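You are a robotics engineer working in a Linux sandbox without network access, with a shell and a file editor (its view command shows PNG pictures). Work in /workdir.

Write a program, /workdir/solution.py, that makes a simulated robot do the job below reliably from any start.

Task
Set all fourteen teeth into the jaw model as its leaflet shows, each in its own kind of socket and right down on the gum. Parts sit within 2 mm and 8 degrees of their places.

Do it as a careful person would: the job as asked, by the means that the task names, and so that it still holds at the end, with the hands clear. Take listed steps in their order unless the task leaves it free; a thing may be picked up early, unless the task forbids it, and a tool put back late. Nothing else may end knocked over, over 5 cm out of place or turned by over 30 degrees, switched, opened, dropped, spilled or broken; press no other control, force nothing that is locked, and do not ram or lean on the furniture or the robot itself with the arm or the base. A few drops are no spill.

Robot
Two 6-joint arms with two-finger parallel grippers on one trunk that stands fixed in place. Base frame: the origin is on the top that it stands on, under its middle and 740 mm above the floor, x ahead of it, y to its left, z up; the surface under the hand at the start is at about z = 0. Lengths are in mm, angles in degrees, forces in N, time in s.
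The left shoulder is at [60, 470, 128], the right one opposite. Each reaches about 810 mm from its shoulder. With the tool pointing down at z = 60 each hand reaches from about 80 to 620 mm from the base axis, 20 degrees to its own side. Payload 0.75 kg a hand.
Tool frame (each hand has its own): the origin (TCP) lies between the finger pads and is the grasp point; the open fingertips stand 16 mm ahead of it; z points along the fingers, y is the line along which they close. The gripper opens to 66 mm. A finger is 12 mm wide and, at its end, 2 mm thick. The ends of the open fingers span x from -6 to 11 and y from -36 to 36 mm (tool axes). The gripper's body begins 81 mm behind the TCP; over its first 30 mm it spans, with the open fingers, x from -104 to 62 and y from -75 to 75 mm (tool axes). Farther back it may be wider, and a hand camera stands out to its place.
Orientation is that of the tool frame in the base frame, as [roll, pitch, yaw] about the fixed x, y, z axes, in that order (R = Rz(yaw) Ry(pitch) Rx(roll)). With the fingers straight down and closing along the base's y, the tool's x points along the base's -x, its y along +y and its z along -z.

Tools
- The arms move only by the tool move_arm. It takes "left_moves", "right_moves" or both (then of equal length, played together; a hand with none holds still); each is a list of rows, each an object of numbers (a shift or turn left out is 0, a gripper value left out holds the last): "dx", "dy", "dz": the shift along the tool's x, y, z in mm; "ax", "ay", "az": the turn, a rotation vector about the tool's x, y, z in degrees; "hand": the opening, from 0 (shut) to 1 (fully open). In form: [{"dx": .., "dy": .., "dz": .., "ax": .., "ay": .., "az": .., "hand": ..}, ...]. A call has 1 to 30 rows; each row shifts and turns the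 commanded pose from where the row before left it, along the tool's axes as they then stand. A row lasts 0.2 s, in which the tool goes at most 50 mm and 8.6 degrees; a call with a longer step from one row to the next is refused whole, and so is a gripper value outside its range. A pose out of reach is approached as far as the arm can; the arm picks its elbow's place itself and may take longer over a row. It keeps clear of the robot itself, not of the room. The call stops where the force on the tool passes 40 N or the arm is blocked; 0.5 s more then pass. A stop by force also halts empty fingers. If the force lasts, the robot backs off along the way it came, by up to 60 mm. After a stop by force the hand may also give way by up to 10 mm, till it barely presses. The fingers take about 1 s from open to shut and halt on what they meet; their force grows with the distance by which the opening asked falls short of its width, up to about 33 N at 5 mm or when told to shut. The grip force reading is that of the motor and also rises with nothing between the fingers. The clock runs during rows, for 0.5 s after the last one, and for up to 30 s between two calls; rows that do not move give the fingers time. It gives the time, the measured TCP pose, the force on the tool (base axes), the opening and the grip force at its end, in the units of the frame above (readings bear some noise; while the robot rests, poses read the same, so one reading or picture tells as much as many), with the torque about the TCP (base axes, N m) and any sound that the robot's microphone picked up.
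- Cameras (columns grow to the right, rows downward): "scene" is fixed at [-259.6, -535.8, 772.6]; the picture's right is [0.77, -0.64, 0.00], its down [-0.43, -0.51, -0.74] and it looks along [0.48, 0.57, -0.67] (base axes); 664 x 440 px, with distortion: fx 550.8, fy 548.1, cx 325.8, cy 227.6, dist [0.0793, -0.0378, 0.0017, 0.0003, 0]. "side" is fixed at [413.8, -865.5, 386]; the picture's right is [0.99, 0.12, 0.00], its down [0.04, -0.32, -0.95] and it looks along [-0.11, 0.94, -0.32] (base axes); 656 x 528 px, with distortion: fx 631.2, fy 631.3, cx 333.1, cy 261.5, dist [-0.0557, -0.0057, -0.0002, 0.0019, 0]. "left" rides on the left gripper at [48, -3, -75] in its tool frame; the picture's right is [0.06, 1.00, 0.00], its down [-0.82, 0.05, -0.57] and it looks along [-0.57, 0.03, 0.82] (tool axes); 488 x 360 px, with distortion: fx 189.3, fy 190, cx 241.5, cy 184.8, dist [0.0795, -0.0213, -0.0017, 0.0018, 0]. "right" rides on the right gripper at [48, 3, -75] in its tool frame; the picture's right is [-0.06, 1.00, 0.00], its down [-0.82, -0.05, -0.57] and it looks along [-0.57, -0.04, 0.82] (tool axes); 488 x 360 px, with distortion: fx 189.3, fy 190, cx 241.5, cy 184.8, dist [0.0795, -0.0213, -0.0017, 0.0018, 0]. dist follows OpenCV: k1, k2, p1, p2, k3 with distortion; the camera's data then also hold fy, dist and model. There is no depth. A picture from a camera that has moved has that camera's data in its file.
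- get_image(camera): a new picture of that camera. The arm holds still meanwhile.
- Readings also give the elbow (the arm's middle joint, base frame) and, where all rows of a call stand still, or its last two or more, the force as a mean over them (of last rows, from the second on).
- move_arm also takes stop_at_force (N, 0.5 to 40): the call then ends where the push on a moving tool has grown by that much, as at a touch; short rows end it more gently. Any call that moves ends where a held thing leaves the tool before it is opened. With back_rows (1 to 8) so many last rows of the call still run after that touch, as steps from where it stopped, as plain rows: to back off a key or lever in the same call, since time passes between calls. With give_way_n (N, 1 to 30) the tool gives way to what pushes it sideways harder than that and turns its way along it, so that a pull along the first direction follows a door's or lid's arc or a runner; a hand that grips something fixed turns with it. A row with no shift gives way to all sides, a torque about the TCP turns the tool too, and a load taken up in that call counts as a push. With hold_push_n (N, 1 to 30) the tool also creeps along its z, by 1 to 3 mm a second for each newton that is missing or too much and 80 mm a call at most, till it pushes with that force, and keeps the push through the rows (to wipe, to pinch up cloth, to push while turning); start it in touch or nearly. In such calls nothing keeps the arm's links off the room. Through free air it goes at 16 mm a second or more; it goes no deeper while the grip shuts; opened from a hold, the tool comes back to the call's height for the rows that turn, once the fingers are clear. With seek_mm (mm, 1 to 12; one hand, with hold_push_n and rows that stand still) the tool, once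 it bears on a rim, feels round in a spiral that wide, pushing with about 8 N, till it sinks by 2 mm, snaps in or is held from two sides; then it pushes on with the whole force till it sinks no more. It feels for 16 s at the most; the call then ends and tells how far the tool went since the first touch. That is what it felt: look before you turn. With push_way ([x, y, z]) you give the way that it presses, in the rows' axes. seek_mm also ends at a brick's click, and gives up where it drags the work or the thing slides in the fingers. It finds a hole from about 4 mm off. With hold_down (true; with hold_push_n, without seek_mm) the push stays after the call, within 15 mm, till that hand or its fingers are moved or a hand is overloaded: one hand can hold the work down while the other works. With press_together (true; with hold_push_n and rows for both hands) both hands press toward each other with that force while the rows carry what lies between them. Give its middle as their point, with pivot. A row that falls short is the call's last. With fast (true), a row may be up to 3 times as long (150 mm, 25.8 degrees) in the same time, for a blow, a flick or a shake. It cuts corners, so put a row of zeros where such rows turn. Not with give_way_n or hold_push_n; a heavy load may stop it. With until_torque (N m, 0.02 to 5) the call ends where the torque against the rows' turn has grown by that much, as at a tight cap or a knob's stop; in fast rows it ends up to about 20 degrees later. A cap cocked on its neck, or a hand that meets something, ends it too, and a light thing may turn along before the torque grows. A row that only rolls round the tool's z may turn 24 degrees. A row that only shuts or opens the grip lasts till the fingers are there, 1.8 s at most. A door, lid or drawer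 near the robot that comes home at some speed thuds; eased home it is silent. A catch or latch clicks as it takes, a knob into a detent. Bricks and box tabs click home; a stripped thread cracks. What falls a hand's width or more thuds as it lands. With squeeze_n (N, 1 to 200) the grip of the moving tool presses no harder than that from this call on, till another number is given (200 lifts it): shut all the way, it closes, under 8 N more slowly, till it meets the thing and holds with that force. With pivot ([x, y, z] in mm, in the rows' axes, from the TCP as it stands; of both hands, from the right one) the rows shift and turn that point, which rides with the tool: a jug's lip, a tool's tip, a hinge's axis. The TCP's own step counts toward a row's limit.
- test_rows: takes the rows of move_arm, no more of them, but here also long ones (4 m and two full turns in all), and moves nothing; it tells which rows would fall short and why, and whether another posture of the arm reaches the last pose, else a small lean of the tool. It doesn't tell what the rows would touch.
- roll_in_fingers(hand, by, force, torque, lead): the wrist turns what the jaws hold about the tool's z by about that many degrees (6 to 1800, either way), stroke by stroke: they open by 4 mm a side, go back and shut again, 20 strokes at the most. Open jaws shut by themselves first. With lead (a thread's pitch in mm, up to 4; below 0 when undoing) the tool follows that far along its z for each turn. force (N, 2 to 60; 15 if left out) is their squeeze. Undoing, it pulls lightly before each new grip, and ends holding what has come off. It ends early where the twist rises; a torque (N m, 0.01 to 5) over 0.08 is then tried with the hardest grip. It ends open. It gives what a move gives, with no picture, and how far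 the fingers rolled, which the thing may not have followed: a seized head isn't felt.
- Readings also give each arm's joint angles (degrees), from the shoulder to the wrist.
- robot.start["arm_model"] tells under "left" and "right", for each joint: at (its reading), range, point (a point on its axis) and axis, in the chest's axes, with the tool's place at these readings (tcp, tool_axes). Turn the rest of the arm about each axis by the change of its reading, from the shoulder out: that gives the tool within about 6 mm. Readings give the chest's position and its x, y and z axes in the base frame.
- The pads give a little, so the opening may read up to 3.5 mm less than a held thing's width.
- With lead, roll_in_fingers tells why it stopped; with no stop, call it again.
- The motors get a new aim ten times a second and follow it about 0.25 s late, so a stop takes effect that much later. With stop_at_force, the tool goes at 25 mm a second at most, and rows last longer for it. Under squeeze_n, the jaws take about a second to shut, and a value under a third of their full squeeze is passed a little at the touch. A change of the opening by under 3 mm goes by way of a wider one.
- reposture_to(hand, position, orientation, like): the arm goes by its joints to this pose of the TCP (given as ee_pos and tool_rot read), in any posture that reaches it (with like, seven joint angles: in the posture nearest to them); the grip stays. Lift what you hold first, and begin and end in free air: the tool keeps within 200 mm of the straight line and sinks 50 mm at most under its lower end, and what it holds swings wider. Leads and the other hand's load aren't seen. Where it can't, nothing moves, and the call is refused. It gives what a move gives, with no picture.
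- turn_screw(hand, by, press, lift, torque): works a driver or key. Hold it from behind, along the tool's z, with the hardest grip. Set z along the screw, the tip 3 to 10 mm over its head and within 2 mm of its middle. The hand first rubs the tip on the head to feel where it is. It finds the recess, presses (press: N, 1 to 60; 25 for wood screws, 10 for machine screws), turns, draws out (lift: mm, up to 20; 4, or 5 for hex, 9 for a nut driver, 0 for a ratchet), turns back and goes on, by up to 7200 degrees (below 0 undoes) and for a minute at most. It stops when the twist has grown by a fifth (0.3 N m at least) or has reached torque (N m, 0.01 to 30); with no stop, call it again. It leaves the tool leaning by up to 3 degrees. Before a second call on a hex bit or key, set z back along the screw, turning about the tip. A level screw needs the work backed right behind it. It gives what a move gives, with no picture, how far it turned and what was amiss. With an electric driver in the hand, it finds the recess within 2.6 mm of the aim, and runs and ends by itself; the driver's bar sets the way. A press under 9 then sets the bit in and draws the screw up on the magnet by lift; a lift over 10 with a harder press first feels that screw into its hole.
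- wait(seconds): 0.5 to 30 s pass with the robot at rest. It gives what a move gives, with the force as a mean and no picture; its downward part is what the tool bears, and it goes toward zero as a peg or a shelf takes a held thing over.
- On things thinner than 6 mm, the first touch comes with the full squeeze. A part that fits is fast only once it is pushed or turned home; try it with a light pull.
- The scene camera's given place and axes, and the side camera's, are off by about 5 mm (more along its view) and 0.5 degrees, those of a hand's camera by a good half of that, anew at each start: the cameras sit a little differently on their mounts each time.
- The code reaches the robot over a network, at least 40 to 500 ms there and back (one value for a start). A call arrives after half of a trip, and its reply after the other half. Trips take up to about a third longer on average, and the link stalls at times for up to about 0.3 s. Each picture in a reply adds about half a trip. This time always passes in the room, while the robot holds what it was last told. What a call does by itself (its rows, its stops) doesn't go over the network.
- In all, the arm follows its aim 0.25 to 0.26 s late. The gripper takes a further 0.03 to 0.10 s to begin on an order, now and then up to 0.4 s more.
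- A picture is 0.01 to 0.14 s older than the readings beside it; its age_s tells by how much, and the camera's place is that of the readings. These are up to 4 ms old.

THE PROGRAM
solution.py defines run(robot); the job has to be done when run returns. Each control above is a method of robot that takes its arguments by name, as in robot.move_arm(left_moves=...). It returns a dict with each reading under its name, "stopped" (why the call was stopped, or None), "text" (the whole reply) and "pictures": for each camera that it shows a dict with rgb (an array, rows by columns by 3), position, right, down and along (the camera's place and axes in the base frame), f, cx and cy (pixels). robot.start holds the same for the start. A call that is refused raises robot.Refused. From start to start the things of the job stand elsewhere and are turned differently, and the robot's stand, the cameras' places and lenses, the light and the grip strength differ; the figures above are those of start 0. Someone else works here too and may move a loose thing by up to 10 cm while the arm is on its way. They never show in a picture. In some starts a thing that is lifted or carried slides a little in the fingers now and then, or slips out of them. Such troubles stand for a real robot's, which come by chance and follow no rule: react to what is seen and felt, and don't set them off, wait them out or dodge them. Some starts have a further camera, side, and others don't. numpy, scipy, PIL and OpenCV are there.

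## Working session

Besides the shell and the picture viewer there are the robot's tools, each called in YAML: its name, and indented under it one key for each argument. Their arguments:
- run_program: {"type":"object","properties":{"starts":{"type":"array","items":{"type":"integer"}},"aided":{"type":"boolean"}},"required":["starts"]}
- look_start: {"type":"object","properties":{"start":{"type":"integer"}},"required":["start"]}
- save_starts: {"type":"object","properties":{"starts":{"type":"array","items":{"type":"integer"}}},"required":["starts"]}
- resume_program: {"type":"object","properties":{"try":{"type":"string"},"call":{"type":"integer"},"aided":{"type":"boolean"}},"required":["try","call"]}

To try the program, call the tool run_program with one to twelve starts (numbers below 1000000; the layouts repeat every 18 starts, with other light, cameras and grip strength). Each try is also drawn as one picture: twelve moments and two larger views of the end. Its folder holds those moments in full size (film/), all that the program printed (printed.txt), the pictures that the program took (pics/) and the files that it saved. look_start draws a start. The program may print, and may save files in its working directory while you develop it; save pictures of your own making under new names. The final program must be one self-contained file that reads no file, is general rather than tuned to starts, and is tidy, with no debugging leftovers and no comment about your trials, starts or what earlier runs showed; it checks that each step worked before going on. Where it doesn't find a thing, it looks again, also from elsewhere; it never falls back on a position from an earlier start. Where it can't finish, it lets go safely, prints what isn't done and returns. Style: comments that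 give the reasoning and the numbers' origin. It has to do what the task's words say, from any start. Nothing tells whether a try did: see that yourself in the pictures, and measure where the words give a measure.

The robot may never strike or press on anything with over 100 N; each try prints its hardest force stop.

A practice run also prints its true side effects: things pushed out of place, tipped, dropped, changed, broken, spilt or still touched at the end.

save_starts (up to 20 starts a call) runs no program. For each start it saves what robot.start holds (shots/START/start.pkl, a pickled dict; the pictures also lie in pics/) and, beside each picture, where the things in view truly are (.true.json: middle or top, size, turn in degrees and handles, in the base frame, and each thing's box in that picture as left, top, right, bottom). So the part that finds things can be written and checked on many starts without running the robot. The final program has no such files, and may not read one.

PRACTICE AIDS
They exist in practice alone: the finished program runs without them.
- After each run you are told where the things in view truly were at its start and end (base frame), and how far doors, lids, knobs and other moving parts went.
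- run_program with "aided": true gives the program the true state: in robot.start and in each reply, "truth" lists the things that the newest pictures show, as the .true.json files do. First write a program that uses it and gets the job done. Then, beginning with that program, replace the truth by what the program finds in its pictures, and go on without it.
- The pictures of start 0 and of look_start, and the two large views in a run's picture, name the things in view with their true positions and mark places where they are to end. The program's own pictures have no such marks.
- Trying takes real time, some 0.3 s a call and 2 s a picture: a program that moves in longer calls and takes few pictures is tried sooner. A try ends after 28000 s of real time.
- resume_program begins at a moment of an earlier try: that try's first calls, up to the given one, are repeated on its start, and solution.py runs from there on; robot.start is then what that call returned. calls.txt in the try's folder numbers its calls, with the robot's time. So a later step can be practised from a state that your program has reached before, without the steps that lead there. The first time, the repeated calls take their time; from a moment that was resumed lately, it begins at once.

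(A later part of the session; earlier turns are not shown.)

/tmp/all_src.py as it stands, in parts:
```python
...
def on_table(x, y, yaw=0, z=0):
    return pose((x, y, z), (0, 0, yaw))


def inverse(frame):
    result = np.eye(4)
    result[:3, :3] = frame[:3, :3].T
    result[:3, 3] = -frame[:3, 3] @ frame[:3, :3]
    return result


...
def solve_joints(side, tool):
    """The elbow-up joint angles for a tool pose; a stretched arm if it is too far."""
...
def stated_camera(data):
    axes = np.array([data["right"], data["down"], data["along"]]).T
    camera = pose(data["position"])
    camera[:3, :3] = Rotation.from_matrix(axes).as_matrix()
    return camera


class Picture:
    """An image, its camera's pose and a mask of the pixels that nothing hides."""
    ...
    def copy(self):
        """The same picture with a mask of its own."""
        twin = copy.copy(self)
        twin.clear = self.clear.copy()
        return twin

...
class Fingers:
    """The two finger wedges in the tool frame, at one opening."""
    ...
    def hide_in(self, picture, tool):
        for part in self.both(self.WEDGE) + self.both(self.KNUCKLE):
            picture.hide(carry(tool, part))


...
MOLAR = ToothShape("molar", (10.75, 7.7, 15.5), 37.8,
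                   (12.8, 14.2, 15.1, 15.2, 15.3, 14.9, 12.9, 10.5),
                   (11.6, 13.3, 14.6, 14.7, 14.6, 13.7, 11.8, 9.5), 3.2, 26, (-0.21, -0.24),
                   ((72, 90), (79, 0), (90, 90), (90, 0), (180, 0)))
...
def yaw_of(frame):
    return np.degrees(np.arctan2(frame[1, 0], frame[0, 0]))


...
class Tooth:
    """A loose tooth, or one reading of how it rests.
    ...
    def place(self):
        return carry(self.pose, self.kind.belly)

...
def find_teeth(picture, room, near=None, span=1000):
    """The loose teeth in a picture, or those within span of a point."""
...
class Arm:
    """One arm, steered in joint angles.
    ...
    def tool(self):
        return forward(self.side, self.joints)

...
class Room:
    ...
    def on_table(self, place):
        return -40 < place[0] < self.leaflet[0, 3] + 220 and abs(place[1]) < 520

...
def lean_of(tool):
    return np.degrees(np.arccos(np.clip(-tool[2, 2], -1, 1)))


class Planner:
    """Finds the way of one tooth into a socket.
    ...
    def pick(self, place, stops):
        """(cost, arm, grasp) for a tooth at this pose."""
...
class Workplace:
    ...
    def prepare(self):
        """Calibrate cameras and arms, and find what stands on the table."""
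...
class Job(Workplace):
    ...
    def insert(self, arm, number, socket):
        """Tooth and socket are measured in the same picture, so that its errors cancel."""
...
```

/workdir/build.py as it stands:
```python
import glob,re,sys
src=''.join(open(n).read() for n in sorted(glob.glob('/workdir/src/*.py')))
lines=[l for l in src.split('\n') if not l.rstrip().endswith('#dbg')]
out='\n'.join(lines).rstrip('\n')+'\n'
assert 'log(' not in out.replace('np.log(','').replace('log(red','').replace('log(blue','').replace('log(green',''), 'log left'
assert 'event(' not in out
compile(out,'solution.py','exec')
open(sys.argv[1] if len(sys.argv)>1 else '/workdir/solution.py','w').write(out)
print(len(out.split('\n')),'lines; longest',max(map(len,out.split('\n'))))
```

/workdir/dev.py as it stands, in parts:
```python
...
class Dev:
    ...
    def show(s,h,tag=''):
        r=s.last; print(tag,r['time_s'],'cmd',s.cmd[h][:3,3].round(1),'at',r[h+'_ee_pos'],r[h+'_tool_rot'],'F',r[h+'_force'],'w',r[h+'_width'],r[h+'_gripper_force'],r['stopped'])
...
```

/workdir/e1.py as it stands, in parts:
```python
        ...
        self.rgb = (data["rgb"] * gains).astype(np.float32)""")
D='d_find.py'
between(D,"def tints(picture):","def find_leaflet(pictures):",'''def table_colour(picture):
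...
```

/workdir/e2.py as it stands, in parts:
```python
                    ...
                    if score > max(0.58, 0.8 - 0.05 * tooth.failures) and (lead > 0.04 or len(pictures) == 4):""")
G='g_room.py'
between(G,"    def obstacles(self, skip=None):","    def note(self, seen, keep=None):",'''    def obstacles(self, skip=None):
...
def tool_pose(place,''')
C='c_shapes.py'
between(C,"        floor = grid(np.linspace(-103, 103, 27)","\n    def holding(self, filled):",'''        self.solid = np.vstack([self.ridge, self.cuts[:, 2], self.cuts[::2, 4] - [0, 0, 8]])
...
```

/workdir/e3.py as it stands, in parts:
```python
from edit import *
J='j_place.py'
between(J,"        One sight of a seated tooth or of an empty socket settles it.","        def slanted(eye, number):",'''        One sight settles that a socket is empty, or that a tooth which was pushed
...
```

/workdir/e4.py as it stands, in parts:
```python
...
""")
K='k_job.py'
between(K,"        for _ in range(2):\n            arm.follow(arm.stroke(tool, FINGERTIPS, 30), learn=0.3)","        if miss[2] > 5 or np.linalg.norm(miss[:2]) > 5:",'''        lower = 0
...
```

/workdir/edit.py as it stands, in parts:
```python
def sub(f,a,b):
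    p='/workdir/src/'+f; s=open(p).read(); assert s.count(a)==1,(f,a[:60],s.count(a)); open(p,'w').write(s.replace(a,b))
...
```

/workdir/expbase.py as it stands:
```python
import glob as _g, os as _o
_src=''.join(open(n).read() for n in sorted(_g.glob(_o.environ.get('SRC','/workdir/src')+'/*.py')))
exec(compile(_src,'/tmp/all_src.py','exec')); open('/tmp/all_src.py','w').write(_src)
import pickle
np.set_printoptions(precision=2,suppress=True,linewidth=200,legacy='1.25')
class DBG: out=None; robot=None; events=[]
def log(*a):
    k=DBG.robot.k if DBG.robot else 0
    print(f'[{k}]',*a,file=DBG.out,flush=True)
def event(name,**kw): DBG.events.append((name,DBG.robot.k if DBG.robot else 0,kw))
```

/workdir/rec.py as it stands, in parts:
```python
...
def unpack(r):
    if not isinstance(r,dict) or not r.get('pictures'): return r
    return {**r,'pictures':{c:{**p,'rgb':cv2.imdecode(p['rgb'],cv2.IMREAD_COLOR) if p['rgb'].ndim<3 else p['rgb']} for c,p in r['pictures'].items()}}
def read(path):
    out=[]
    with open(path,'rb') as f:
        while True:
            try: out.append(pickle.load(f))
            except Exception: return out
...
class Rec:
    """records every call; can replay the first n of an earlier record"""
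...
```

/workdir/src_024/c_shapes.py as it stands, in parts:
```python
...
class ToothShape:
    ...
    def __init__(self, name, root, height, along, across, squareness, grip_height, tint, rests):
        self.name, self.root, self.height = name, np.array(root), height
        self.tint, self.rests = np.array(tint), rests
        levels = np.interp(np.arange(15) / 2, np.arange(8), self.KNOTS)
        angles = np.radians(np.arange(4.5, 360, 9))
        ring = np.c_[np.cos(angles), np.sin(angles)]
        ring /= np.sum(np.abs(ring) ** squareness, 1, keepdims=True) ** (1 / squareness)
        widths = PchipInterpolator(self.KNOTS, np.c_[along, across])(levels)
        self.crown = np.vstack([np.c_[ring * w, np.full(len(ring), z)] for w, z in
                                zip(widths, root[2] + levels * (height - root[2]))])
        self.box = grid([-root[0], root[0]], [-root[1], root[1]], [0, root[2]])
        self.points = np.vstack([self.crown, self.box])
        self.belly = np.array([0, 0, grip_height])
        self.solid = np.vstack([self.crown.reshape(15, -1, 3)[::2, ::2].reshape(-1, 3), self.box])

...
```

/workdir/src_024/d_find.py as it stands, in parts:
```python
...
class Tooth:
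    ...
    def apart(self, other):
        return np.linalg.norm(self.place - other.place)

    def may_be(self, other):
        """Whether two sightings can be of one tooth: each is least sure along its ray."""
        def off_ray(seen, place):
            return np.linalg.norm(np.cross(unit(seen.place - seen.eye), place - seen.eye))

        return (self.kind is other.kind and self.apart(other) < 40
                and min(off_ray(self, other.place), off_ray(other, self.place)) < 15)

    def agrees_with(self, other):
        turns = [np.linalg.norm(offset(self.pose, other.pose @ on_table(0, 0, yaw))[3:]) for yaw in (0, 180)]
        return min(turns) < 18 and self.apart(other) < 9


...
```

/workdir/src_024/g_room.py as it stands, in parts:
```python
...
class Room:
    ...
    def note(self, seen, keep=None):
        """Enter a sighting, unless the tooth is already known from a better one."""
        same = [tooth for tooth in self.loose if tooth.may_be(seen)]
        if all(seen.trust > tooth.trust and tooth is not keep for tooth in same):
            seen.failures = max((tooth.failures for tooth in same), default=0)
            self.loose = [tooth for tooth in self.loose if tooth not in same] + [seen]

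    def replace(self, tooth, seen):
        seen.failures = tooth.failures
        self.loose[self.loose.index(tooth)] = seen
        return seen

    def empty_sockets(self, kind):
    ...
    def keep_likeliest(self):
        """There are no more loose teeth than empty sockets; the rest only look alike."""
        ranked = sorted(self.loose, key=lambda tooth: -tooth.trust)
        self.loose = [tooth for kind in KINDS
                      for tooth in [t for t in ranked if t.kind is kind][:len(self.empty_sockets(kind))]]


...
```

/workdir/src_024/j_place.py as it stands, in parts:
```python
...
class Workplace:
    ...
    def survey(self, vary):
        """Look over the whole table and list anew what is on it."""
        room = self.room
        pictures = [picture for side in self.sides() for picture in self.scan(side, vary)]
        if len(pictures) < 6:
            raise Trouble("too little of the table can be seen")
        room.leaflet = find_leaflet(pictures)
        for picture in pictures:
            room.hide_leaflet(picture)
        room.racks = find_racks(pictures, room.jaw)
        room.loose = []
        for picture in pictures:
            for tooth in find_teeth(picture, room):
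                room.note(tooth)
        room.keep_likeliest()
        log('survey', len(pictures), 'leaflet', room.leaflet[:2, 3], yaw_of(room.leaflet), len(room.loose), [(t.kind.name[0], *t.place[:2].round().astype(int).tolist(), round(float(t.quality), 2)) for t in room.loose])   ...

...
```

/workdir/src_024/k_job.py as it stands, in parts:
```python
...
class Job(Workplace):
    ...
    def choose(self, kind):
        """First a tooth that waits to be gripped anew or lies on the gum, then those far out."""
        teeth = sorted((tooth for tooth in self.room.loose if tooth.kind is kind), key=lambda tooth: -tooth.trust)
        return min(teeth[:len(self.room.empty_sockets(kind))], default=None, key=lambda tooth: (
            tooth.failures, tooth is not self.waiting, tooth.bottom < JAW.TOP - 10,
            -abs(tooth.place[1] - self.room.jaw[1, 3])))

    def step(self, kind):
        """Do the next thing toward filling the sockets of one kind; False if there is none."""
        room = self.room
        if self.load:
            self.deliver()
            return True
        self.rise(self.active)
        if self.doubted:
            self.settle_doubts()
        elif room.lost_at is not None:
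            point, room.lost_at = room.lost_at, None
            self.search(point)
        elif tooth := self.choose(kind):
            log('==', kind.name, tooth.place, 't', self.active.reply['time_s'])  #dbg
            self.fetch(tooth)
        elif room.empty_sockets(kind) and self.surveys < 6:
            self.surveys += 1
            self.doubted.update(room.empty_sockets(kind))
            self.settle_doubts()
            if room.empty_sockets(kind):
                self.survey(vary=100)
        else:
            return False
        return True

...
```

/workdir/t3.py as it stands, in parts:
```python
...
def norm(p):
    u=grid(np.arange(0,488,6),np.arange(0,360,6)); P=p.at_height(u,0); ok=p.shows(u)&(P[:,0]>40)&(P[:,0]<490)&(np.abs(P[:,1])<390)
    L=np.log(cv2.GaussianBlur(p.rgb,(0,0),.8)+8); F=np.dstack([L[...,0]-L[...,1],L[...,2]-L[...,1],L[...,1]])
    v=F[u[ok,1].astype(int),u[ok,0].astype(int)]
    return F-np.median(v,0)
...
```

```bash
cd /workdir && cat > picreplay.py <<'EOF'
"""Runs the looking parts of the program over the saved pictures of a run (no readings needed)."""
import sys,glob,json,os; sys.path.insert(0,'/workdir')
import expbase as E
from expbase import *
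def load(f):
    d=json.load(open(f[:-3]+'json')); d['rgb']=cv2.imread(f)[...,::-1].copy(); return d
class Fake:
    def __init__(s,run):
        run=glob.glob(f'/workdir/runs/{run}')[0]
        fs=sorted(glob.glob(run+'/pics/*.png'),key=lambda f:int(os.path.basename(f).split('_')[0]))
        s.files=[f for f in fs if not os.path.basename(f).startswith('000')]; s.k=0
        import rec
        ref=rec.unpack(rec.read('/workdir/runs/027_start400026/rec.pkl')[0][2]) if False else None
        s.first={side:load(f'{run}/pics/000_{side}.png') for side in ('left','right')}
def job_for(run,start):
    fake=Fake(run)
    class R: pass
    robot=R(); robot.start=start; robot.k=0; E.DBG.robot=robot; E.DBG.out=sys.stdout; E.DBG.events=[]
    job=Job(robot)
    def look(arm):
        f=fake.files[fake.k]; assert arm.side in f,(f,arm.side)
        fake.k+=1; robot.k=int(os.path.basename(f).split('_')[0]); d=load(f)
        arm.read=solve_joints(arm.side,stated_camera(d)@inverse(arm.stated_mount))
        p=Picture(d,arm.tool@arm.mount,arm.gains); Fingers(arm.opening).hide_in(p,arm.tool); return p
    E.Arm.look=look
    job.park=lambda arm:None; job.hover=lambda *a:None; job.rise=lambda *a:None
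    job.look_at=lambda arm,*a,**k: arm.look() if arm.side in fake.files[fake.k] else None
    return job,fake
EOF
cat > t31.py <<'EOF'
from picreplay import *
import rec
start=rec.Rec(None,'/workdir/runs/027_start400026/rec.pkl',out=None).start
job,fake=job_for('026_start400026',start)
job.prepare()
room=job.room
print('jaw',room.jaw[:2,3],yaw_of(room.jaw),'racks',[(r[:2,3],round(yaw_of(r))) for r in room.racks], fake.files[fake.k])
room.filled={10,11,13}
room.loose=[t for t in room.loose if t.kind is not MOLAR]
t=Tooth(MOLAR,on_table(104,118,-83)); room.loose.append(t)
p=Planner(room,t,[],3)
for stops in (0,1,2,-1): print(stops,p.pick(t.pose,stops)[:2])
EOF
python t31.py 2>&1 | grep -v scan | cut -c1-420
```

```text
[3] mount 0.9401085307664307 [1.04 1.   1.  ]
[7] mount 0.9239951154955897 [1.01 1.   1.01]
[9]  seek jaw [300.   0.  45.] True (0.98, 328, array([-30.49,  31.35,   2.17,  -0.27,   1.23, -91.22]))
[12] right (0.95, 332, array([ 1.  , -0.73,  2.22, -1.82,  0.46, -0.06]))
[14] right (0.96, 337, array([-1.6 ,  0.36,  1.95,  0.17,  0.77,  0.01]))
[17] right (0.95, 348, array([ 0.05, -0.23,  0.4 , -0.2 ,  0.02,  0.11]))
[21] left (0.97, 351, array([-3.08, -6.3 , -0.65, -1.38, -1.37,  4.94]))
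[23] left (0.91, 338, array([-1.67, -1.37, -0.28,  0.01,  0.48,  0.03]))
[26] left (0.92, 366, array([-1.19, -1.02, -0.21, -0.19,  0.28, -0.21]))
[28] left (0.94, 334, array([ 0.02,  0.02,  0.4 ,  0.07, -0.42,  0.  ]))
[31] left (0.93, 376, array([-0.91, -0.54, -0.11, -0.27, -0.2 ,  0.08]))
[33] left (0.94, 354, array([-0.36, -1.4 ,  0.08, -0.06,  0.08, -0.19]))
[37] right (0.92, 371, array([ 0.26, -0.24, -0.25,  0.05, -0.05, -0.03]))
[40] right (0.95, 307, array([-0.13,  0.49, -0.51,  0.04,  0.22, -0.03]))
[42] right (0.96, 376, array([ 0.21, -0.03,  0.3 , -0.06,  0.07,  0.01]))
[42] misses [0.26 0.28 0.36 0.4  0.45 0.46 0.49 0.54 0.62 0.83 0.97 0.99]
[42] leaflet [500.  12.] 2.0
[93] survey 20 leaflet [497.  24.] 2.0 14 [('m', 452, 22, 0.96), ('m', 285, 367, 0.93), ('m', 28, 137, 0.93), ('m', 461, 262, 0.96), ('p', 200, -282, 0.96), ('p', 96, 22, 0.98), ('p', 418, 365, 0.93), ('p', 227, 179, 0.87), ('c', 445, 188, 0.98), ('c', 143, -108, 0.96), ('i', 95, 279, 0.95), ('i', 443, -253, 0.9), ('i', 230, -110, 0.89), ('i', 282, 174, 0.83)]
jaw [268.89  30.65] -88.85038198602615 racks [(array([312., 258.]), 0), (array([ 345., -153.]), -4)] /workdir/runs/026_start400026/pics/097_left.png
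0 (3.4960529418134705, 'left')
1 (0.600000120741827, 'left')
2 (0.800000120741827, 'left')
-1 (0.2, 'left')
```

```bash
cd /workdir && cat > t32.py <<'EOF'
from picreplay import *
import rec
start=rec.Rec(None,'/workdir/runs/027_start400026/rec.pkl',out=None).start
job,fake=job_for('026_start400026',start)
E.DBG.out=open(os.devnull,'w')
job.prepare()
room=job.room; known=[t.place for t in room.loose]
while fake.k<len(fake.files) and int(os.path.basename(fake.files[fake.k]).split('_')[0])<300:
    f=fake.files[fake.k]; arm=job.arms['left' if 'left' in f else 'right']; p=arm.look()
    T=find_teeth(p,room)
    new=[(t.kind.name[0],*t.place.round().astype(int).tolist(),round(float(t.quality),2),round(180-lean_of(t.pose))) for t in T if min(np.linalg.norm(t.place-k) for k in known)>15]
    print(os.path.basename(f)[:-4],arm.tool[:3,3].round().astype(int).tolist(),new)
EOF
python t32.py 2>&1 | cut -c1-170 | head -48
```

```text
097_left [258, 414, 101] []
102_left [285, 364, 75] []
106_left [282, 368, 127] []
110_left [285, -41, 118] []
112_left [283, -40, 75] [('m', 285, -41, 64, 0.72, 0)]
122_left [283, -42, 101] [('m', 284, -42, 44, 0.84, 1)]
125_left [475, 317, 102] []
131_left [456, 265, 73] [('p', 415, 382, 11, 0.64, 86)]
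136_left [457, 270, 121] []
139_left [311, 108, 117] []
142_left [311, 103, 78] [('m', 315, 104, 71, 0.83, 0)]
150_left [312, 104, 104] [('m', 315, 105, 44, 0.88, 0)]
153_left [85, 137, 100] [('m', 84, 121, 25, 0.94, 0)]
155_left [56, 185, 100] []
157_left [34, 143, 174] [('m', 108, 115, 23, 0.97, 0)]
159_left [61, 163, 170] [('m', 107, 114, 23, 0.95, 0)]
162_left [127, 157, 100] [('m', 106, 113, 25, 0.94, 0)]
164_left [97, 125, 110] [('m', 107, 117, 26, 0.97, 0)]
166_left [161, 134, 100] [('m', 104, 114, 24, 0.95, 0)]
168_left [140, 114, 106] [('m', 105, 115, 25, 0.96, 0)]
171_left [141, 114, 106] [('m', 105, 115, 24, 0.95, 0)]
173_left [140, 114, 107] [('m', 105, 115, 25, 0.95, 0)]
175_left [140, 115, 106] [('m', 105, 115, 25, 0.96, 0)]
177_left [130, 91, 106] [('m', 105, 115, 25, 0.95, 0)]
179_left [131, 92, 107] [('m', 105, 115, 25, 0.95, 0), ('i', 85, 296, 9, 0.81, 91)]
181_left [112, 103, 115] [('m', 106, 115, 25, 0.97, 0)]
183_left [131, 93, 107] [('m', 105, 115, 25, 0.96, 0), ('i', 85, 297, 9, 0.84, 91)]
186_left [114, 103, 114] [('m', 106, 115, 25, 0.97, 0)]
188_left [131, 92, 106] [('m', 105, 115, 26, 0.96, 0), ('i', 85, 296, 9, 0.8, 91)]
190_left [113, 104, 114] [('m', 106, 115, 25, 0.98, 0)]
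192_left [130, 93, 107] [('m', 105, 115, 25, 0.95, 0)]
194_left [131, 91, 106] [('m', 105, 115, 25, 0.95, 0), ('i', 85, 296, 9, 0.83, 91)]
196_left [132, 92, 107] [('m', 105, 116, 25, 0.96, 0)]
198_left [132, 92, 107] [('m', 105, 115, 25, 0.97, 0)]
201_left [132, 91, 107] [('m', 105, 115, 25, 0.96, 0), ('i', 90, 284, 9, 0.76, 91)]
203_left [112, 104, 115] [('m', 105, 115, 25, 0.97, 0)]
205_left [131, 92, 107] [('m', 105, 115, 25, 0.96, 0)]
207_left [114, 103, 114] [('m', 106, 115, 25, 0.97, 0)]
209_left [130, 92, 106] [('m', 105, 115, 26, 0.97, 0), ('i', 88, 288, 9, 0.75, 91)]
211_left [112, 103, 114] [('m', 106, 115, 25, 0.97, 0)]
213_left [131, 92, 106] [('m', 105, 115, 25, 0.96, 0)]
216_left [114, 103, 114] [('m', 106, 115, 25, 0.97, 0)]
218_left [130, 92, 107] [('m', 105, 115, 25, 0.96, 0), ('i', 85, 297, 9, 0.81, 91)]
220_left [114, 103, 114] [('m', 105, 115, 25, 0.97, 0)]
222_left [121, 85, 107] [('m', 105, 116, 25, 0.96, 0)]
224_left [113, 104, 114] [('m', 106, 115, 25, 0.98, 0)]
226_left [132, 93, 106] [('m', 105, 115, 25, 0.96, 0)]
228_left [112, 103, 114] [('m', 106, 115, 26, 0.97, 0)]
```

```bash
cd /workdir && cat > t33.py <<'EOF'
from picreplay import *
import rec
start=rec.Rec(None,'/workdir/runs/027_start400026/rec.pkl',out=None).start
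job,fake=job_for('026_start400026',start)
E.DBG.out=open(os.devnull,'w')
job.prepare()
room=job.room
room.filled={10,13}; room.loose=[t for t in room.loose if not (t.kind is MOLAR and t.place[1]>200)]
fake.k=[os.path.basename(f) for f in fake.files].index('153_left.png')
job.active=job.arms['left']
class Done(Exception): pass
def pick_up(arm,tooth,grasp,stops): print('would pick up',tooth.place.round(),arm.side,'stops',stops); raise Done
job.pick_up=pick_up
far=[t for t in room.loose if t.kind is MOLAR and t.place[0]>400][0]; far.failures=9
for _ in range(5):
    try: job.step(MOLAR)
    except Trouble as e: print('Trouble:',e)
    except Done: break
    print('   molars listed:',[t.place[:2].round().tolist() for t in room.loose if t.kind is MOLAR])
EOF
echo BEFORE; python t33.py
cat > /tmp/e.py <<'EOF'
from edit import sub
sub('c_shapes.py', '''        self.belly = np.array([0, 0, grip_height])
''', '''        self.belly, self.girth = np.array([0, 0, grip_height]), min(max(along), max(across))
''')
sub('d_find.py', '''    def agrees_with(self, other):
''', '''    def overlaps(self, other):
        """Whether the bellies are nearer than those of two teeth can be, by more than a sighting errs."""
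        return self.apart(other) < self.kind.girth + other.kind.girth - 3

    def agrees_with(self, other):
''')
sub('g_room.py', '''        seen.failures = tooth.failures
        self.loose[self.loose.index(tooth)] = seen
        return seen
''', '''        """Enter a close sighting. A tooth that was moved can be listed twice, and would be in its own way."""
        seen.failures = tooth.failures
        self.loose = [other for other in self.loose if other is not tooth and not other.overlaps(seen)] + [seen]
        return seen
''')
sub('j_place.py', '''        room.loose = []
        for picture in pictures:
            for tooth in find_teeth(picture, room):
                room.note(tooth)
        room.keep_likeliest()
''', '''        before, room.loose = room.loose, []
        for picture in pictures:
            for tooth in find_teeth(picture, room):
                tooth.failures = max((old.failures for old in before if old.may_be(tooth)), default=0)
                room.note(tooth)
        room.keep_likeliest()
''')
sub('g_room.py', '''            seen.failures = max((tooth.failures for tooth in same), default=0)
''', '''            seen.failures = max(tooth.failures for tooth in same + [seen])
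''')
sub('k_job.py', '''        elif tooth := self.choose(kind):
''', '''        elif (tooth := self.choose(kind)) and tooth.failures < 5 * (self.surveys + 1):
''')
sub('k_job.py', '''            self.surveys += 1
''', '''            # A tooth is missing or keeps failing, so what is known of the table may be wrong.
            self.surveys += 1
''')
EOF
PYTHONPATH=/workdir python /tmp/e.py; echo AFTER; python t33.py; python build.py /tmp/sol.py
```

```text
BEFORE
Trouble: the molar at [ 28. 137.  23.] is gone
   molars listed: [[452.0, 22.0], [84.0, 121.0]]
   molars listed: [[452.0, 22.0], [84.0, 121.0], [108.0, 115.0]]
Trouble: no grip fits the molar at [106. 113.  25.]
   molars listed: [[452.0, 22.0], [106.0, 113.0], [108.0, 115.0]]
Trouble: no grip fits the molar at [107. 117.  26.]
   molars listed: [[452.0, 22.0], [106.0, 113.0], [107.0, 117.0]]
Trouble: no grip fits the molar at [105. 115.  25.]
   molars listed: [[452.0, 22.0], [105.0, 115.0], [104.0, 114.0]]
AFTER
Trouble: the molar at [ 28. 137.  23.] is gone
   molars listed: [[452.0, 22.0], [84.0, 121.0]]
   molars listed: [[452.0, 22.0], [84.0, 121.0], [108.0, 115.0]]
would pick up [106. 113.  25.] left stops 0
2043 lines; longest 120
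```

```bash
cd /workdir && cat > /tmp/e.py <<'EOF'
from edit import sub
sub('j_place.py', '''        before, room.loose = room.loose, []
        for picture in pictures:
            for tooth in find_teeth(picture, room):
                tooth.failures = max((old.failures for old in before if old.may_be(tooth)), default=0)
                room.note(tooth)
''', '''        # Those that have been examined stay listed: from high up, a half hidden one may not show.
        room.loose = [tooth for tooth in room.loose if tooth.failures]
        for picture in pictures:
            for tooth in find_teeth(picture, room):
                room.note(tooth)
''')
sub('g_room.py', '''            seen.failures = max(tooth.failures for tooth in same + [seen])
''', '''            seen.failures = max((tooth.failures for tooth in same), default=0)
''')
EOF
PYTHONPATH=/workdir python /tmp/e.py; python t33.py | tail -1; python build.py /tmp/sol.py; diff final_024.py /tmp/sol.py; cat drop_solution.py; cat press_solution.py
```

```text
would pick up [106. 113.  25.] left stops 0
2043 lines; longest 120
364c364
<         self.belly = np.array([0, 0, grip_height])
---
>         self.belly, self.girth = np.array([0, 0, grip_height]), min(max(along), max(across))
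716a717,720
>     def overlaps(self, other):
>         """Whether the bellies are nearer than those of two teeth can be, by more than a sighting errs."""
>         return self.apart(other) < self.kind.girth + other.kind.girth - 3
> 
1114a1119
>         """Enter a close sighting. A tooth that was moved can be listed twice, and would be in its own way."""
1116c1121
<         self.loose[self.loose.index(tooth)] = seen
---
>         self.loose = [other for other in self.loose if other is not tooth and not other.overlaps(seen)] + [seen]
1603c1608,1609
<         room.loose = []
---
>         # Those that have been examined stay listed: from high up, a half hidden one may not show.
>         room.loose = [tooth for tooth in room.loose if tooth.failures]
1980c1986
<         elif tooth := self.choose(kind):
---
>         elif (tooth := self.choose(kind)) and tooth.failures < 5 * (self.surveys + 1):
1982a1989
>             # A tooth is missing or keeps failing, so what is known of the table may be wrong.
# practice only: lets teeth fall now and then, to try out the recovery
import sys; sys.path.insert(0,'/workdir')
import expbase as E, numpy as np, dev_solution as D
def run(robot):
    rng=np.random.default_rng(int(abs(robot.start['right_ee_pos'][0]*1000+robot.start['left_ee_pos'][1]*10))); hover=E.Workplace.hover; n=[0]
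    def hov(self,arm,tool):
        if self.load and self.load.goes==1 and n[0]<4 and rng.random()<0.25:
            n[0]+=1; part=rng.choice([0.3,0.6,0.85,1.0]); mid=tool.copy(); mid[:3,3]=arm.tool[:3,3]+part*(tool-arm.tool)[:3,3]
            if self.travel(arm,mid):
                E.log('DROP',self.load.kind.name,arm.tool[:3,3]); arm.grip(arm.opening+14); arm.grip(0)
        hover(self,arm,tool)
    E.Workplace.hover=hov
    try: D.run(robot)
    finally: E.Workplace.hover=hover
# practice only: presses on seated teeth, to try out that step
import sys; sys.path.insert(0,'/workdir')
import expbase as E, drop_solution as D
def run(robot):
    fill=E.Job.fill; done=set()
    def f(self,kind):
        fill(self,kind)
        if kind not in done:
            done.add(kind)
            for n in [n for n in sorted(self.room.filled) if E.JAW.sockets[n][0] is kind][-2:]:
                try: self.press(n,1.6)
                except E.Trouble as t: E.log('PRINT press',t)
    E.Job.fill=f
    try: D.run(robot)
    finally: E.Job.fill=fill
```

```bash
cd /workdir && cp press_solution.py solution.py
```

```text
(no output)
```

run_program:
  starts: [1020,3001,3006,3010]
  aided: true

```text
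start 1020: the program ran to its end; ended at 1806 s after 997 calls; force stops 0; side effects: none; picture: runs/028_start1020/film.png
truly, at the start (base frame, mm): jaw model base middle [266.0, 31.0, 19.0], turned -89.0 degrees; incisor tooth middle [441.0, -253.0, 23.0], turned -57.0 degrees; incisor tooth middle [230.0, -112.0, 8.0], turned 31.0 degrees; canine tooth middle [444.0, 188.0, 25.0], turned -63.0 degrees; premolar tooth middle [416.0, 367.0, 21.0], turned -138.0 degrees; premolar tooth middle [94.0, 18.0, 21.0], turned -64.0 degrees; molar tooth middle [281.0, 368.0, 21.0], turned 85.0 degrees; molar tooth middle [455.0, 267.0, 21.0], turned 79.0 degrees; incisor tooth middle [279.0, 176.0, 23.0], turned -101.0 degrees; incisor tooth middle [93.0, 279.0, 23.0], turned 134.0 degrees; canine tooth middle [139.0, -109.0, 25.0], turned -98.0 degrees; premolar tooth middle [200.0, -280.0, 21.0], turned -14.0 degrees; premolar tooth middle [225.0, 182.0, 21.0], turned -179.0 degrees; molar tooth middle [449.0, 19.0, 21.0], turned 124.0 degrees; molar tooth middle [29.0, 137.0, 21.0], turned -79.0 degrees; lens holder middle [428.0, -480.0, 5.0], turned -89.0 degrees
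truly, at the end (base frame, mm): jaw model base middle [266.0, 31.0, 19.0], turned -89.0 degrees; incisor tooth middle [203.0, 21.0, 42.0], turned 102.0 degrees; incisor tooth middle [203.0, 39.0, 42.0], turned 80.0 degrees; canine tooth middle [221.0, 71.0, 44.0], turned 46.0 degrees; premolar tooth middle [237.0, 84.0, 40.0], turned 33.0 degrees; premolar tooth middle [256.0, 95.0, 40.0], turned 23.0 degrees; molar tooth middle [282.0, 103.0, 40.0], turned -166.0 degrees; molar tooth middle [285.0, -40.0, 40.0], turned 168.0 degrees; incisor tooth middle [210.0, 5.0, 42.0], turned 121.0 degrees; incisor tooth middle [209.0, 55.0, 42.0], turned 61.0 degrees; canine tooth middle [222.0, -10.0, 44.0], turned 137.0 degrees; premolar tooth middle [239.0, -23.0, 40.0], turned 149.0 degrees; premolar tooth middle [259.0, -32.0, 40.0], turned -21.0 degrees; molar tooth middle [313.0, 108.0, 40.0], turned 4.0 degrees; molar tooth middle [316.0, -44.0, 40.0], turned 178.0 degrees; cooling fan middle [245.0, -355.0, 30.0], turned 0.0 degrees
calls 997 cpu 132 misses 0 troubles 11
Trying again: the molar is not where it was seen.
Trying again: the molar at [ 25. 140.  24.] is gone.
Trying again: the molar has slipped out of the fingers.
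Trying again: the premolar has slipped out of the fingers.
Trying again: the premolar has slipped out of the fingers.
14 of 14 teeth are set.

start 3001: the program ran to its end; ended at 969 s after 550 calls; force stops 0; side effects: none; picture: runs/028_start3001/film.png
truly, at the start (base frame, mm): jaw model base middle [304.0, 5.0, 19.0], turned -87.0 degrees; incisor tooth middle [418.0, -274.0, 23.0], turned 57.0 degrees; incisor tooth middle [165.0, -47.0, 23.0], turned 112.0 degrees; canine tooth middle [443.0, 28.0, 25.0], turned -90.0 degrees; premolar tooth middle [442.0, 152.0, 21.0], turned 165.0 degrees; premolar tooth middle [474.0, -22.0, 21.0], turned -108.0 degrees; molar tooth middle [146.0, 116.0, 21.0], turned -173.0 degrees; molar tooth middle [57.0, 105.0, 21.0], turned -115.0 degrees; incisor tooth middle [182.0, -211.0, 23.0], turned 8.0 degrees; incisor tooth middle [441.0, 85.0, 23.0], turned -164.0 degrees; canine tooth middle [123.0, -27.0, 25.0], turned 136.0 degrees; premolar tooth middle [146.0, -256.0, 21.0], turned 104.0 degrees; premolar tooth middle [346.0, 304.0, 21.0], turned 131.0 degrees; molar tooth middle [104.0, -156.0, 21.0], turned -100.0 degrees; molar tooth middle [153.0, 52.0, 21.0], turned 64.0 degrees; tooth rack middle [310.0, -190.0, 11.0], turned -90.0 degrees
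truly, at the end (base frame, mm): jaw model base middle [304.0, 5.0, 19.0], turned -87.0 degrees; incisor tooth middle [242.0, -7.0, 42.0], turned -76.0 degrees; incisor tooth middle [241.0, 11.0, 42.0], turned 81.0 degrees; canine tooth middle [262.0, -38.0, 44.0], turned -42.0 degrees; premolar tooth middle [292.0, 68.0, 40.0], turned -155.0 degrees; premolar tooth middle [299.0, -59.0, 40.0], turned -19.0 degrees; molar tooth middle [349.0, 83.0, 40.0], turned 6.0 degrees; molar tooth middle [318.0, 77.0, 40.0], turned 15.0 degrees; incisor tooth middle [246.0, 27.0, 42.0], turned -117.0 degrees; incisor tooth middle [248.0, -23.0, 42.0], turned -57.0 degrees; canine tooth middle [258.0, 43.0, 44.0], turned 47.0 degrees; premolar tooth middle [279.0, -50.0, 40.0], turned 150.0 degrees; premolar tooth middle [274.0, 58.0, 40.0], turned -146.0 degrees; molar tooth middle [325.0, -65.0, 40.0], turned 170.0 degrees; molar tooth middle [356.0, -68.0, 40.0], turned -180.0 degrees; cooling fan middle [245.0, -405.0, 30.0], turned 0.0 degrees
calls 550 cpu 38 misses 0 troubles 3
Trying again: the molar has slipped out of the fingers.
Trying again: the molar has slipped out of the fingers.
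14 of 14 teeth are set.

start 3006: the program ran to its end; ended at 1516 s after 855 calls; force stops 0; side effects: none; picture: runs/028_start3006/film.png
truly, at the start (base frame, mm): jaw model base middle [352.0, -56.0, 19.0], turned -2.0 degrees; incisor tooth middle [275.0, -385.0, 23.0], turned -174.0 degrees; incisor tooth middle [183.0, -78.0, 23.0], turned 70.0 degrees; canine tooth middle [131.0, 108.0, 25.0], turned -34.0 degrees; premolar tooth middle [88.0, 68.0, 21.0], turned 91.0 degrees; premolar tooth middle [454.0, 171.0, 21.0], turned -8.0 degrees; molar tooth middle [117.0, 251.0, 21.0], turned 151.0 degrees; molar tooth middle [306.0, 72.0, 21.0], turned 98.0 degrees; incisor tooth middle [166.0, -168.0, 23.0], turned -110.0 degrees; incisor tooth middle [207.0, 311.0, 23.0], turned 108.0 degrees; canine tooth middle [437.0, 70.0, 25.0], turned 80.0 degrees; premolar tooth middle [376.0, -322.0, 21.0], turned -95.0 degrees; premolar tooth middle [476.0, 218.0, 21.0], turned -44.0 degrees; molar tooth middle [108.0, 17.0, 21.0], turned -162.0 degrees; molar tooth middle [418.0, 260.0, 21.0], turned -162.0 degrees; driver module middle [355.0, -455.0, 21.0], turned 0.0 degrees
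truly, at the end (base frame, mm): jaw model base middle [352.0, -56.0, 19.0], turned -2.0 degrees; incisor tooth middle [359.0, -119.0, 42.0], turned -171.0 degrees; incisor tooth middle [325.0, -112.0, 42.0], turned -32.0 degrees; canine tooth middle [310.0, -99.0, 44.0], turned -49.0 degrees; premolar tooth middle [298.0, -82.0, 40.0], turned 120.0 degrees; premolar tooth middle [289.0, -62.0, 40.0], turned -70.0 degrees; molar tooth middle [282.0, -36.0, 40.0], turned -79.0 degrees; molar tooth middle [425.0, -41.0, 40.0], turned 76.0 degrees; incisor tooth middle [341.0, -118.0, 42.0], turned -14.0 degrees; incisor tooth middle [376.0, -114.0, 42.0], turned 27.0 degrees; canine tooth middle [391.0, -102.0, 44.0], turned -138.0 degrees; premolar tooth middle [405.0, -85.0, 40.0], turned -124.0 degrees; premolar tooth middle [416.0, -67.0, 40.0], turned 65.0 degrees; molar tooth middle [430.0, -10.0, 40.0], turned 85.0 degrees; molar tooth middle [278.0, -5.0, 40.0], turned 91.0 degrees; cooling fan middle [245.0, -455.0, 30.0], turned 0.0 degrees
calls 855 cpu 81 misses 0 troubles 6
Trying again: the premolar has slipped out of the fingers.
Trying again: the canine has slipped out of the fingers.
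Trying again: the canine has slipped out of the fingers.
Trying again: the canine has slipped out of the fingers.
Trying again: the incisor at [179. -78.  26.] is gone.
14 of 14 teeth are set.

start 3010: the program ran to its end; ended at 1211 s after 655 calls; force stops 0; side effects: none; picture: runs/028_start3010/film.png
truly, at the start (base frame, mm): jaw model base middle [304.0, -8.0, 19.0], turned -92.0 degrees; incisor tooth middle [172.0, -168.0, 23.0], turned 146.0 degrees; incisor tooth middle [430.0, -104.0, 23.0], turned -112.0 degrees; canine tooth middle [246.0, -303.0, 25.0], turned 37.0 degrees; premolar tooth middle [169.0, 249.0, 21.0], turned -155.0 degrees; premolar tooth middle [461.0, 268.0, 21.0], turned 171.0 degrees; molar tooth middle [146.0, 52.0, 21.0], turned 160.0 degrees; molar tooth middle [302.0, 306.0, 21.0], turned 174.0 degrees; incisor tooth middle [328.0, -290.0, 23.0], turned 152.0 degrees; incisor tooth middle [367.0, 323.0, 23.0], turned 33.0 degrees; canine tooth middle [437.0, -161.0, 25.0], turned -62.0 degrees; premolar tooth middle [104.0, -41.0, 21.0], turned -8.0 degrees; premolar tooth middle [448.0, -24.0, 21.0], turned 169.0 degrees; molar tooth middle [468.0, -211.0, 21.0], turned -130.0 degrees; molar tooth middle [446.0, 139.0, 21.0], turned -156.0 degrees; tooth rack middle [310.0, 210.0, 11.0], turned -90.0 degrees
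truly, at the end (base frame, mm): jaw model base middle [303.0, -9.0, 19.0], turned -92.0 degrees; incisor tooth middle [246.0, -33.0, 42.0], turned -62.0 degrees; incisor tooth middle [247.0, 18.0, 42.0], turned 59.0 degrees; canine tooth middle [259.0, 33.0, 44.0], turned -137.0 degrees; premolar tooth middle [277.0, 45.0, 40.0], turned 30.0 degrees; premolar tooth middle [293.0, -72.0, 40.0], turned -24.0 degrees; molar tooth middle [318.0, -81.0, 40.0], turned -14.0 degrees; molar tooth middle [323.0, 61.0, 40.0], turned 11.0 degrees; incisor tooth middle [240.0, -16.0, 42.0], turned -81.0 degrees; incisor tooth middle [240.0, 1.0, 42.0], turned 78.0 degrees; canine tooth middle [257.0, -49.0, 44.0], turned -46.0 degrees; premolar tooth middle [273.0, -62.0, 40.0], turned -33.0 degrees; premolar tooth middle [297.0, 54.0, 40.0], turned -160.0 degrees; molar tooth middle [349.0, -86.0, 40.0], turned -4.0 degrees; molar tooth middle [354.0, 65.0, 40.0], turned -179.0 degrees; cooling fan middle [245.0, -405.0, 30.0], turned 0.0 degrees
calls 655 cpu 50 misses 1 troubles 6
Trying again: the molar has slipped out of the fingers.
Trying again: the premolar has slipped out of the fingers.
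Trying again: the premolar at [353. 131.   7.] is unclear.
Trying again: the premolar has slipped out of the fingers.
Trying again: the premolar has slipped out of the fingers.
14 of 14 teeth are set.
```

```bash
cd /workdir && for s in 1020 3006; do echo == $s; grep -E "PRINT|DROP|survey|MISS" runs/028_start$s/log.txt | cut -c1-130; done; grep -h " press" runs/028_start*/log.txt | grep -c PRINT; python build.py; python -c "import solution"; cp solution.py final_029.py; rm -rf src_029; cp -r src src_029
```

```text
== 1020
[77] survey 20 leaflet [494.  24.] 2.0 14 [('m', 283, 369, 0.94), ('m', 455, 262, 0.94), ('m', 25, 138, 0.92), ('m', 448, 17, 0.92
[129] PRINT Trying again: the molar is not where it was seen.
[160] PRINT Trying again: the molar at [ 25. 140.  24.] is gone.
[195] DROP molar [181.28 -49.18 120.14]
[198] PRINT Trying again: the molar has slipped out of the fingers.
[304] DROP premolar [251.18  93.38 119.68]
[307] PRINT Trying again: the premolar has slipped out of the fingers.
[333] DROP premolar [328.8  104.76 108.04]
[336] PRINT Trying again: the premolar has slipped out of the fingers.
[376] PRINT A premolar is not in its socket.
[388] PRINT Trying again: the premolar at [252. -29.  63.] is unclear.
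[412] PRINT Trying again: the premolar at [260. -61.  10.] is gone.
[429] DROP premolar [282.35  90.07 112.97]
[432] PRINT Trying again: the premolar has slipped out of the fingers.
[822] PRINT Trying again: the incisor seems to have shifted in the fingers.
[997] PRINT 14 of 14 teeth are set.
== 3006
[75] survey 18 leaflet [ 491. -135.] -2.0 14 [('m', 120, 253, 0.98), ('m', 304, 71, 0.97), ('m', 105, 19, 0.96), ('m', 422, 254, 0
[203] DROP premolar [364.11  38.02 116.16]
[206] PRINT Trying again: the premolar has slipped out of the fingers.
[428] DROP canine [242.69 -32.98 115.19]
[431] PRINT Trying again: the canine has slipped out of the fingers.
[481] survey 20 leaflet [ 488. -159.] -2.0 5 [('c', 191, -7, 0.86), ('i', 181, -79, 0.98), ('i', 269, -385, 0.96), ('i', 162, -171
[517] DROP canine [348.05 -90.   116.71]
[520] PRINT Trying again: the canine has slipped out of the fingers.
[562] DROP canine [132.8    4.26 112.99]
[565] PRINT Trying again: the canine has slipped out of the fingers.
[795] PRINT Trying again: the incisor at [179. -78.  26.] is gone.
[855] PRINT 14 of 14 teeth are set.
0
2043 lines; longest 120
```

```bash
cd /workdir && awk -F'[][]' '$2>432 && $2<830' runs/028_start1020/log.txt | grep -E "==| deliver" | cut -c1-64 | awk '{printf "%s | ", $0} /deliver/{print ""}' | sed 's/  */ /g' | head -32
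```

```text
[443] == premolar [277.55 59.74 26.3 ] t 745.1 | [455] deliver -1 4.0 None [402.83 -12.8 5.91] | 
[462] == premolar [427.05 -0.96 15.67] t 780.5 | [477] deliver 2 17.6 None [425. -25.61 5.91] | 
[485] == premolar [424.49 -0.32 9.36] t 835.3 | [500] deliver 2 16.2 None [112.2 97.83 5.91] | 
[507] == premolar [126.71 119.66 11.58] t 876.1 | [522] deliver 1 10.2 None [425. 60. 0.] | 
[529] == premolar [426.4 58.38 27.31] t 922.8 | [540] deliver 0 2.6 9 [-63.68 -10.51 37. ] | 
[553] == premolar [255.76 -27.11 48.96] t 957.1 | [571] deliver 2 20.7 None [122.8 37.83 5.91] | 
[579] == premolar [107.66 62.12 12.02] t 1012.4 | [594] deliver 1 7.1 None [110. 60. 0.] | 
[601] == premolar [111.67 58.02 28.06] t 1057.0 | [615] deliver 0 0.7 8 [ 63.68 -10.51 37. ] | 
[643] == canine [443.28 185.38 25.89] t 1137.5 | [655] deliver 0 4.7 5 [-40.72 -46.86 37. ] | 
[667] == canine [ 136.65 -110.59 25.12] t 1182.3 | [681] deliver 0 0.6 4 [ 40.72 -46.86 37. ] | 
[708] == incisor [ 443.69 -252.29 22.74] t 1258.1 | [719] deliver 0 0.1 0 [ 8.84 -65.02 37. ] | 
[731] == incisor [ 91.67 283.23 23.62] t 1299.3 | [745] deliver 0 2.2 3 [-25.46 -58.81 37. ] | 
[756] == incisor [277.97 177.21 25.15] t 1343.7 | [770] deliver 0 1.4 2 [ 25.46 -58.81 37. ] | 
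[781] == incisor [ 226.87 -109.99 7.47] t 1385.9 | [795] deliver -1 2.5 None [122.5 21.65 8.91] | 
[802] == incisor [112.2 1.18 8.05] t 1423.0 | [819] deliver 2 18.0 None [97.5 21.65 8.91] | 
[823] deliver 2 19.9 None [425. 25. 8.91] | 
```

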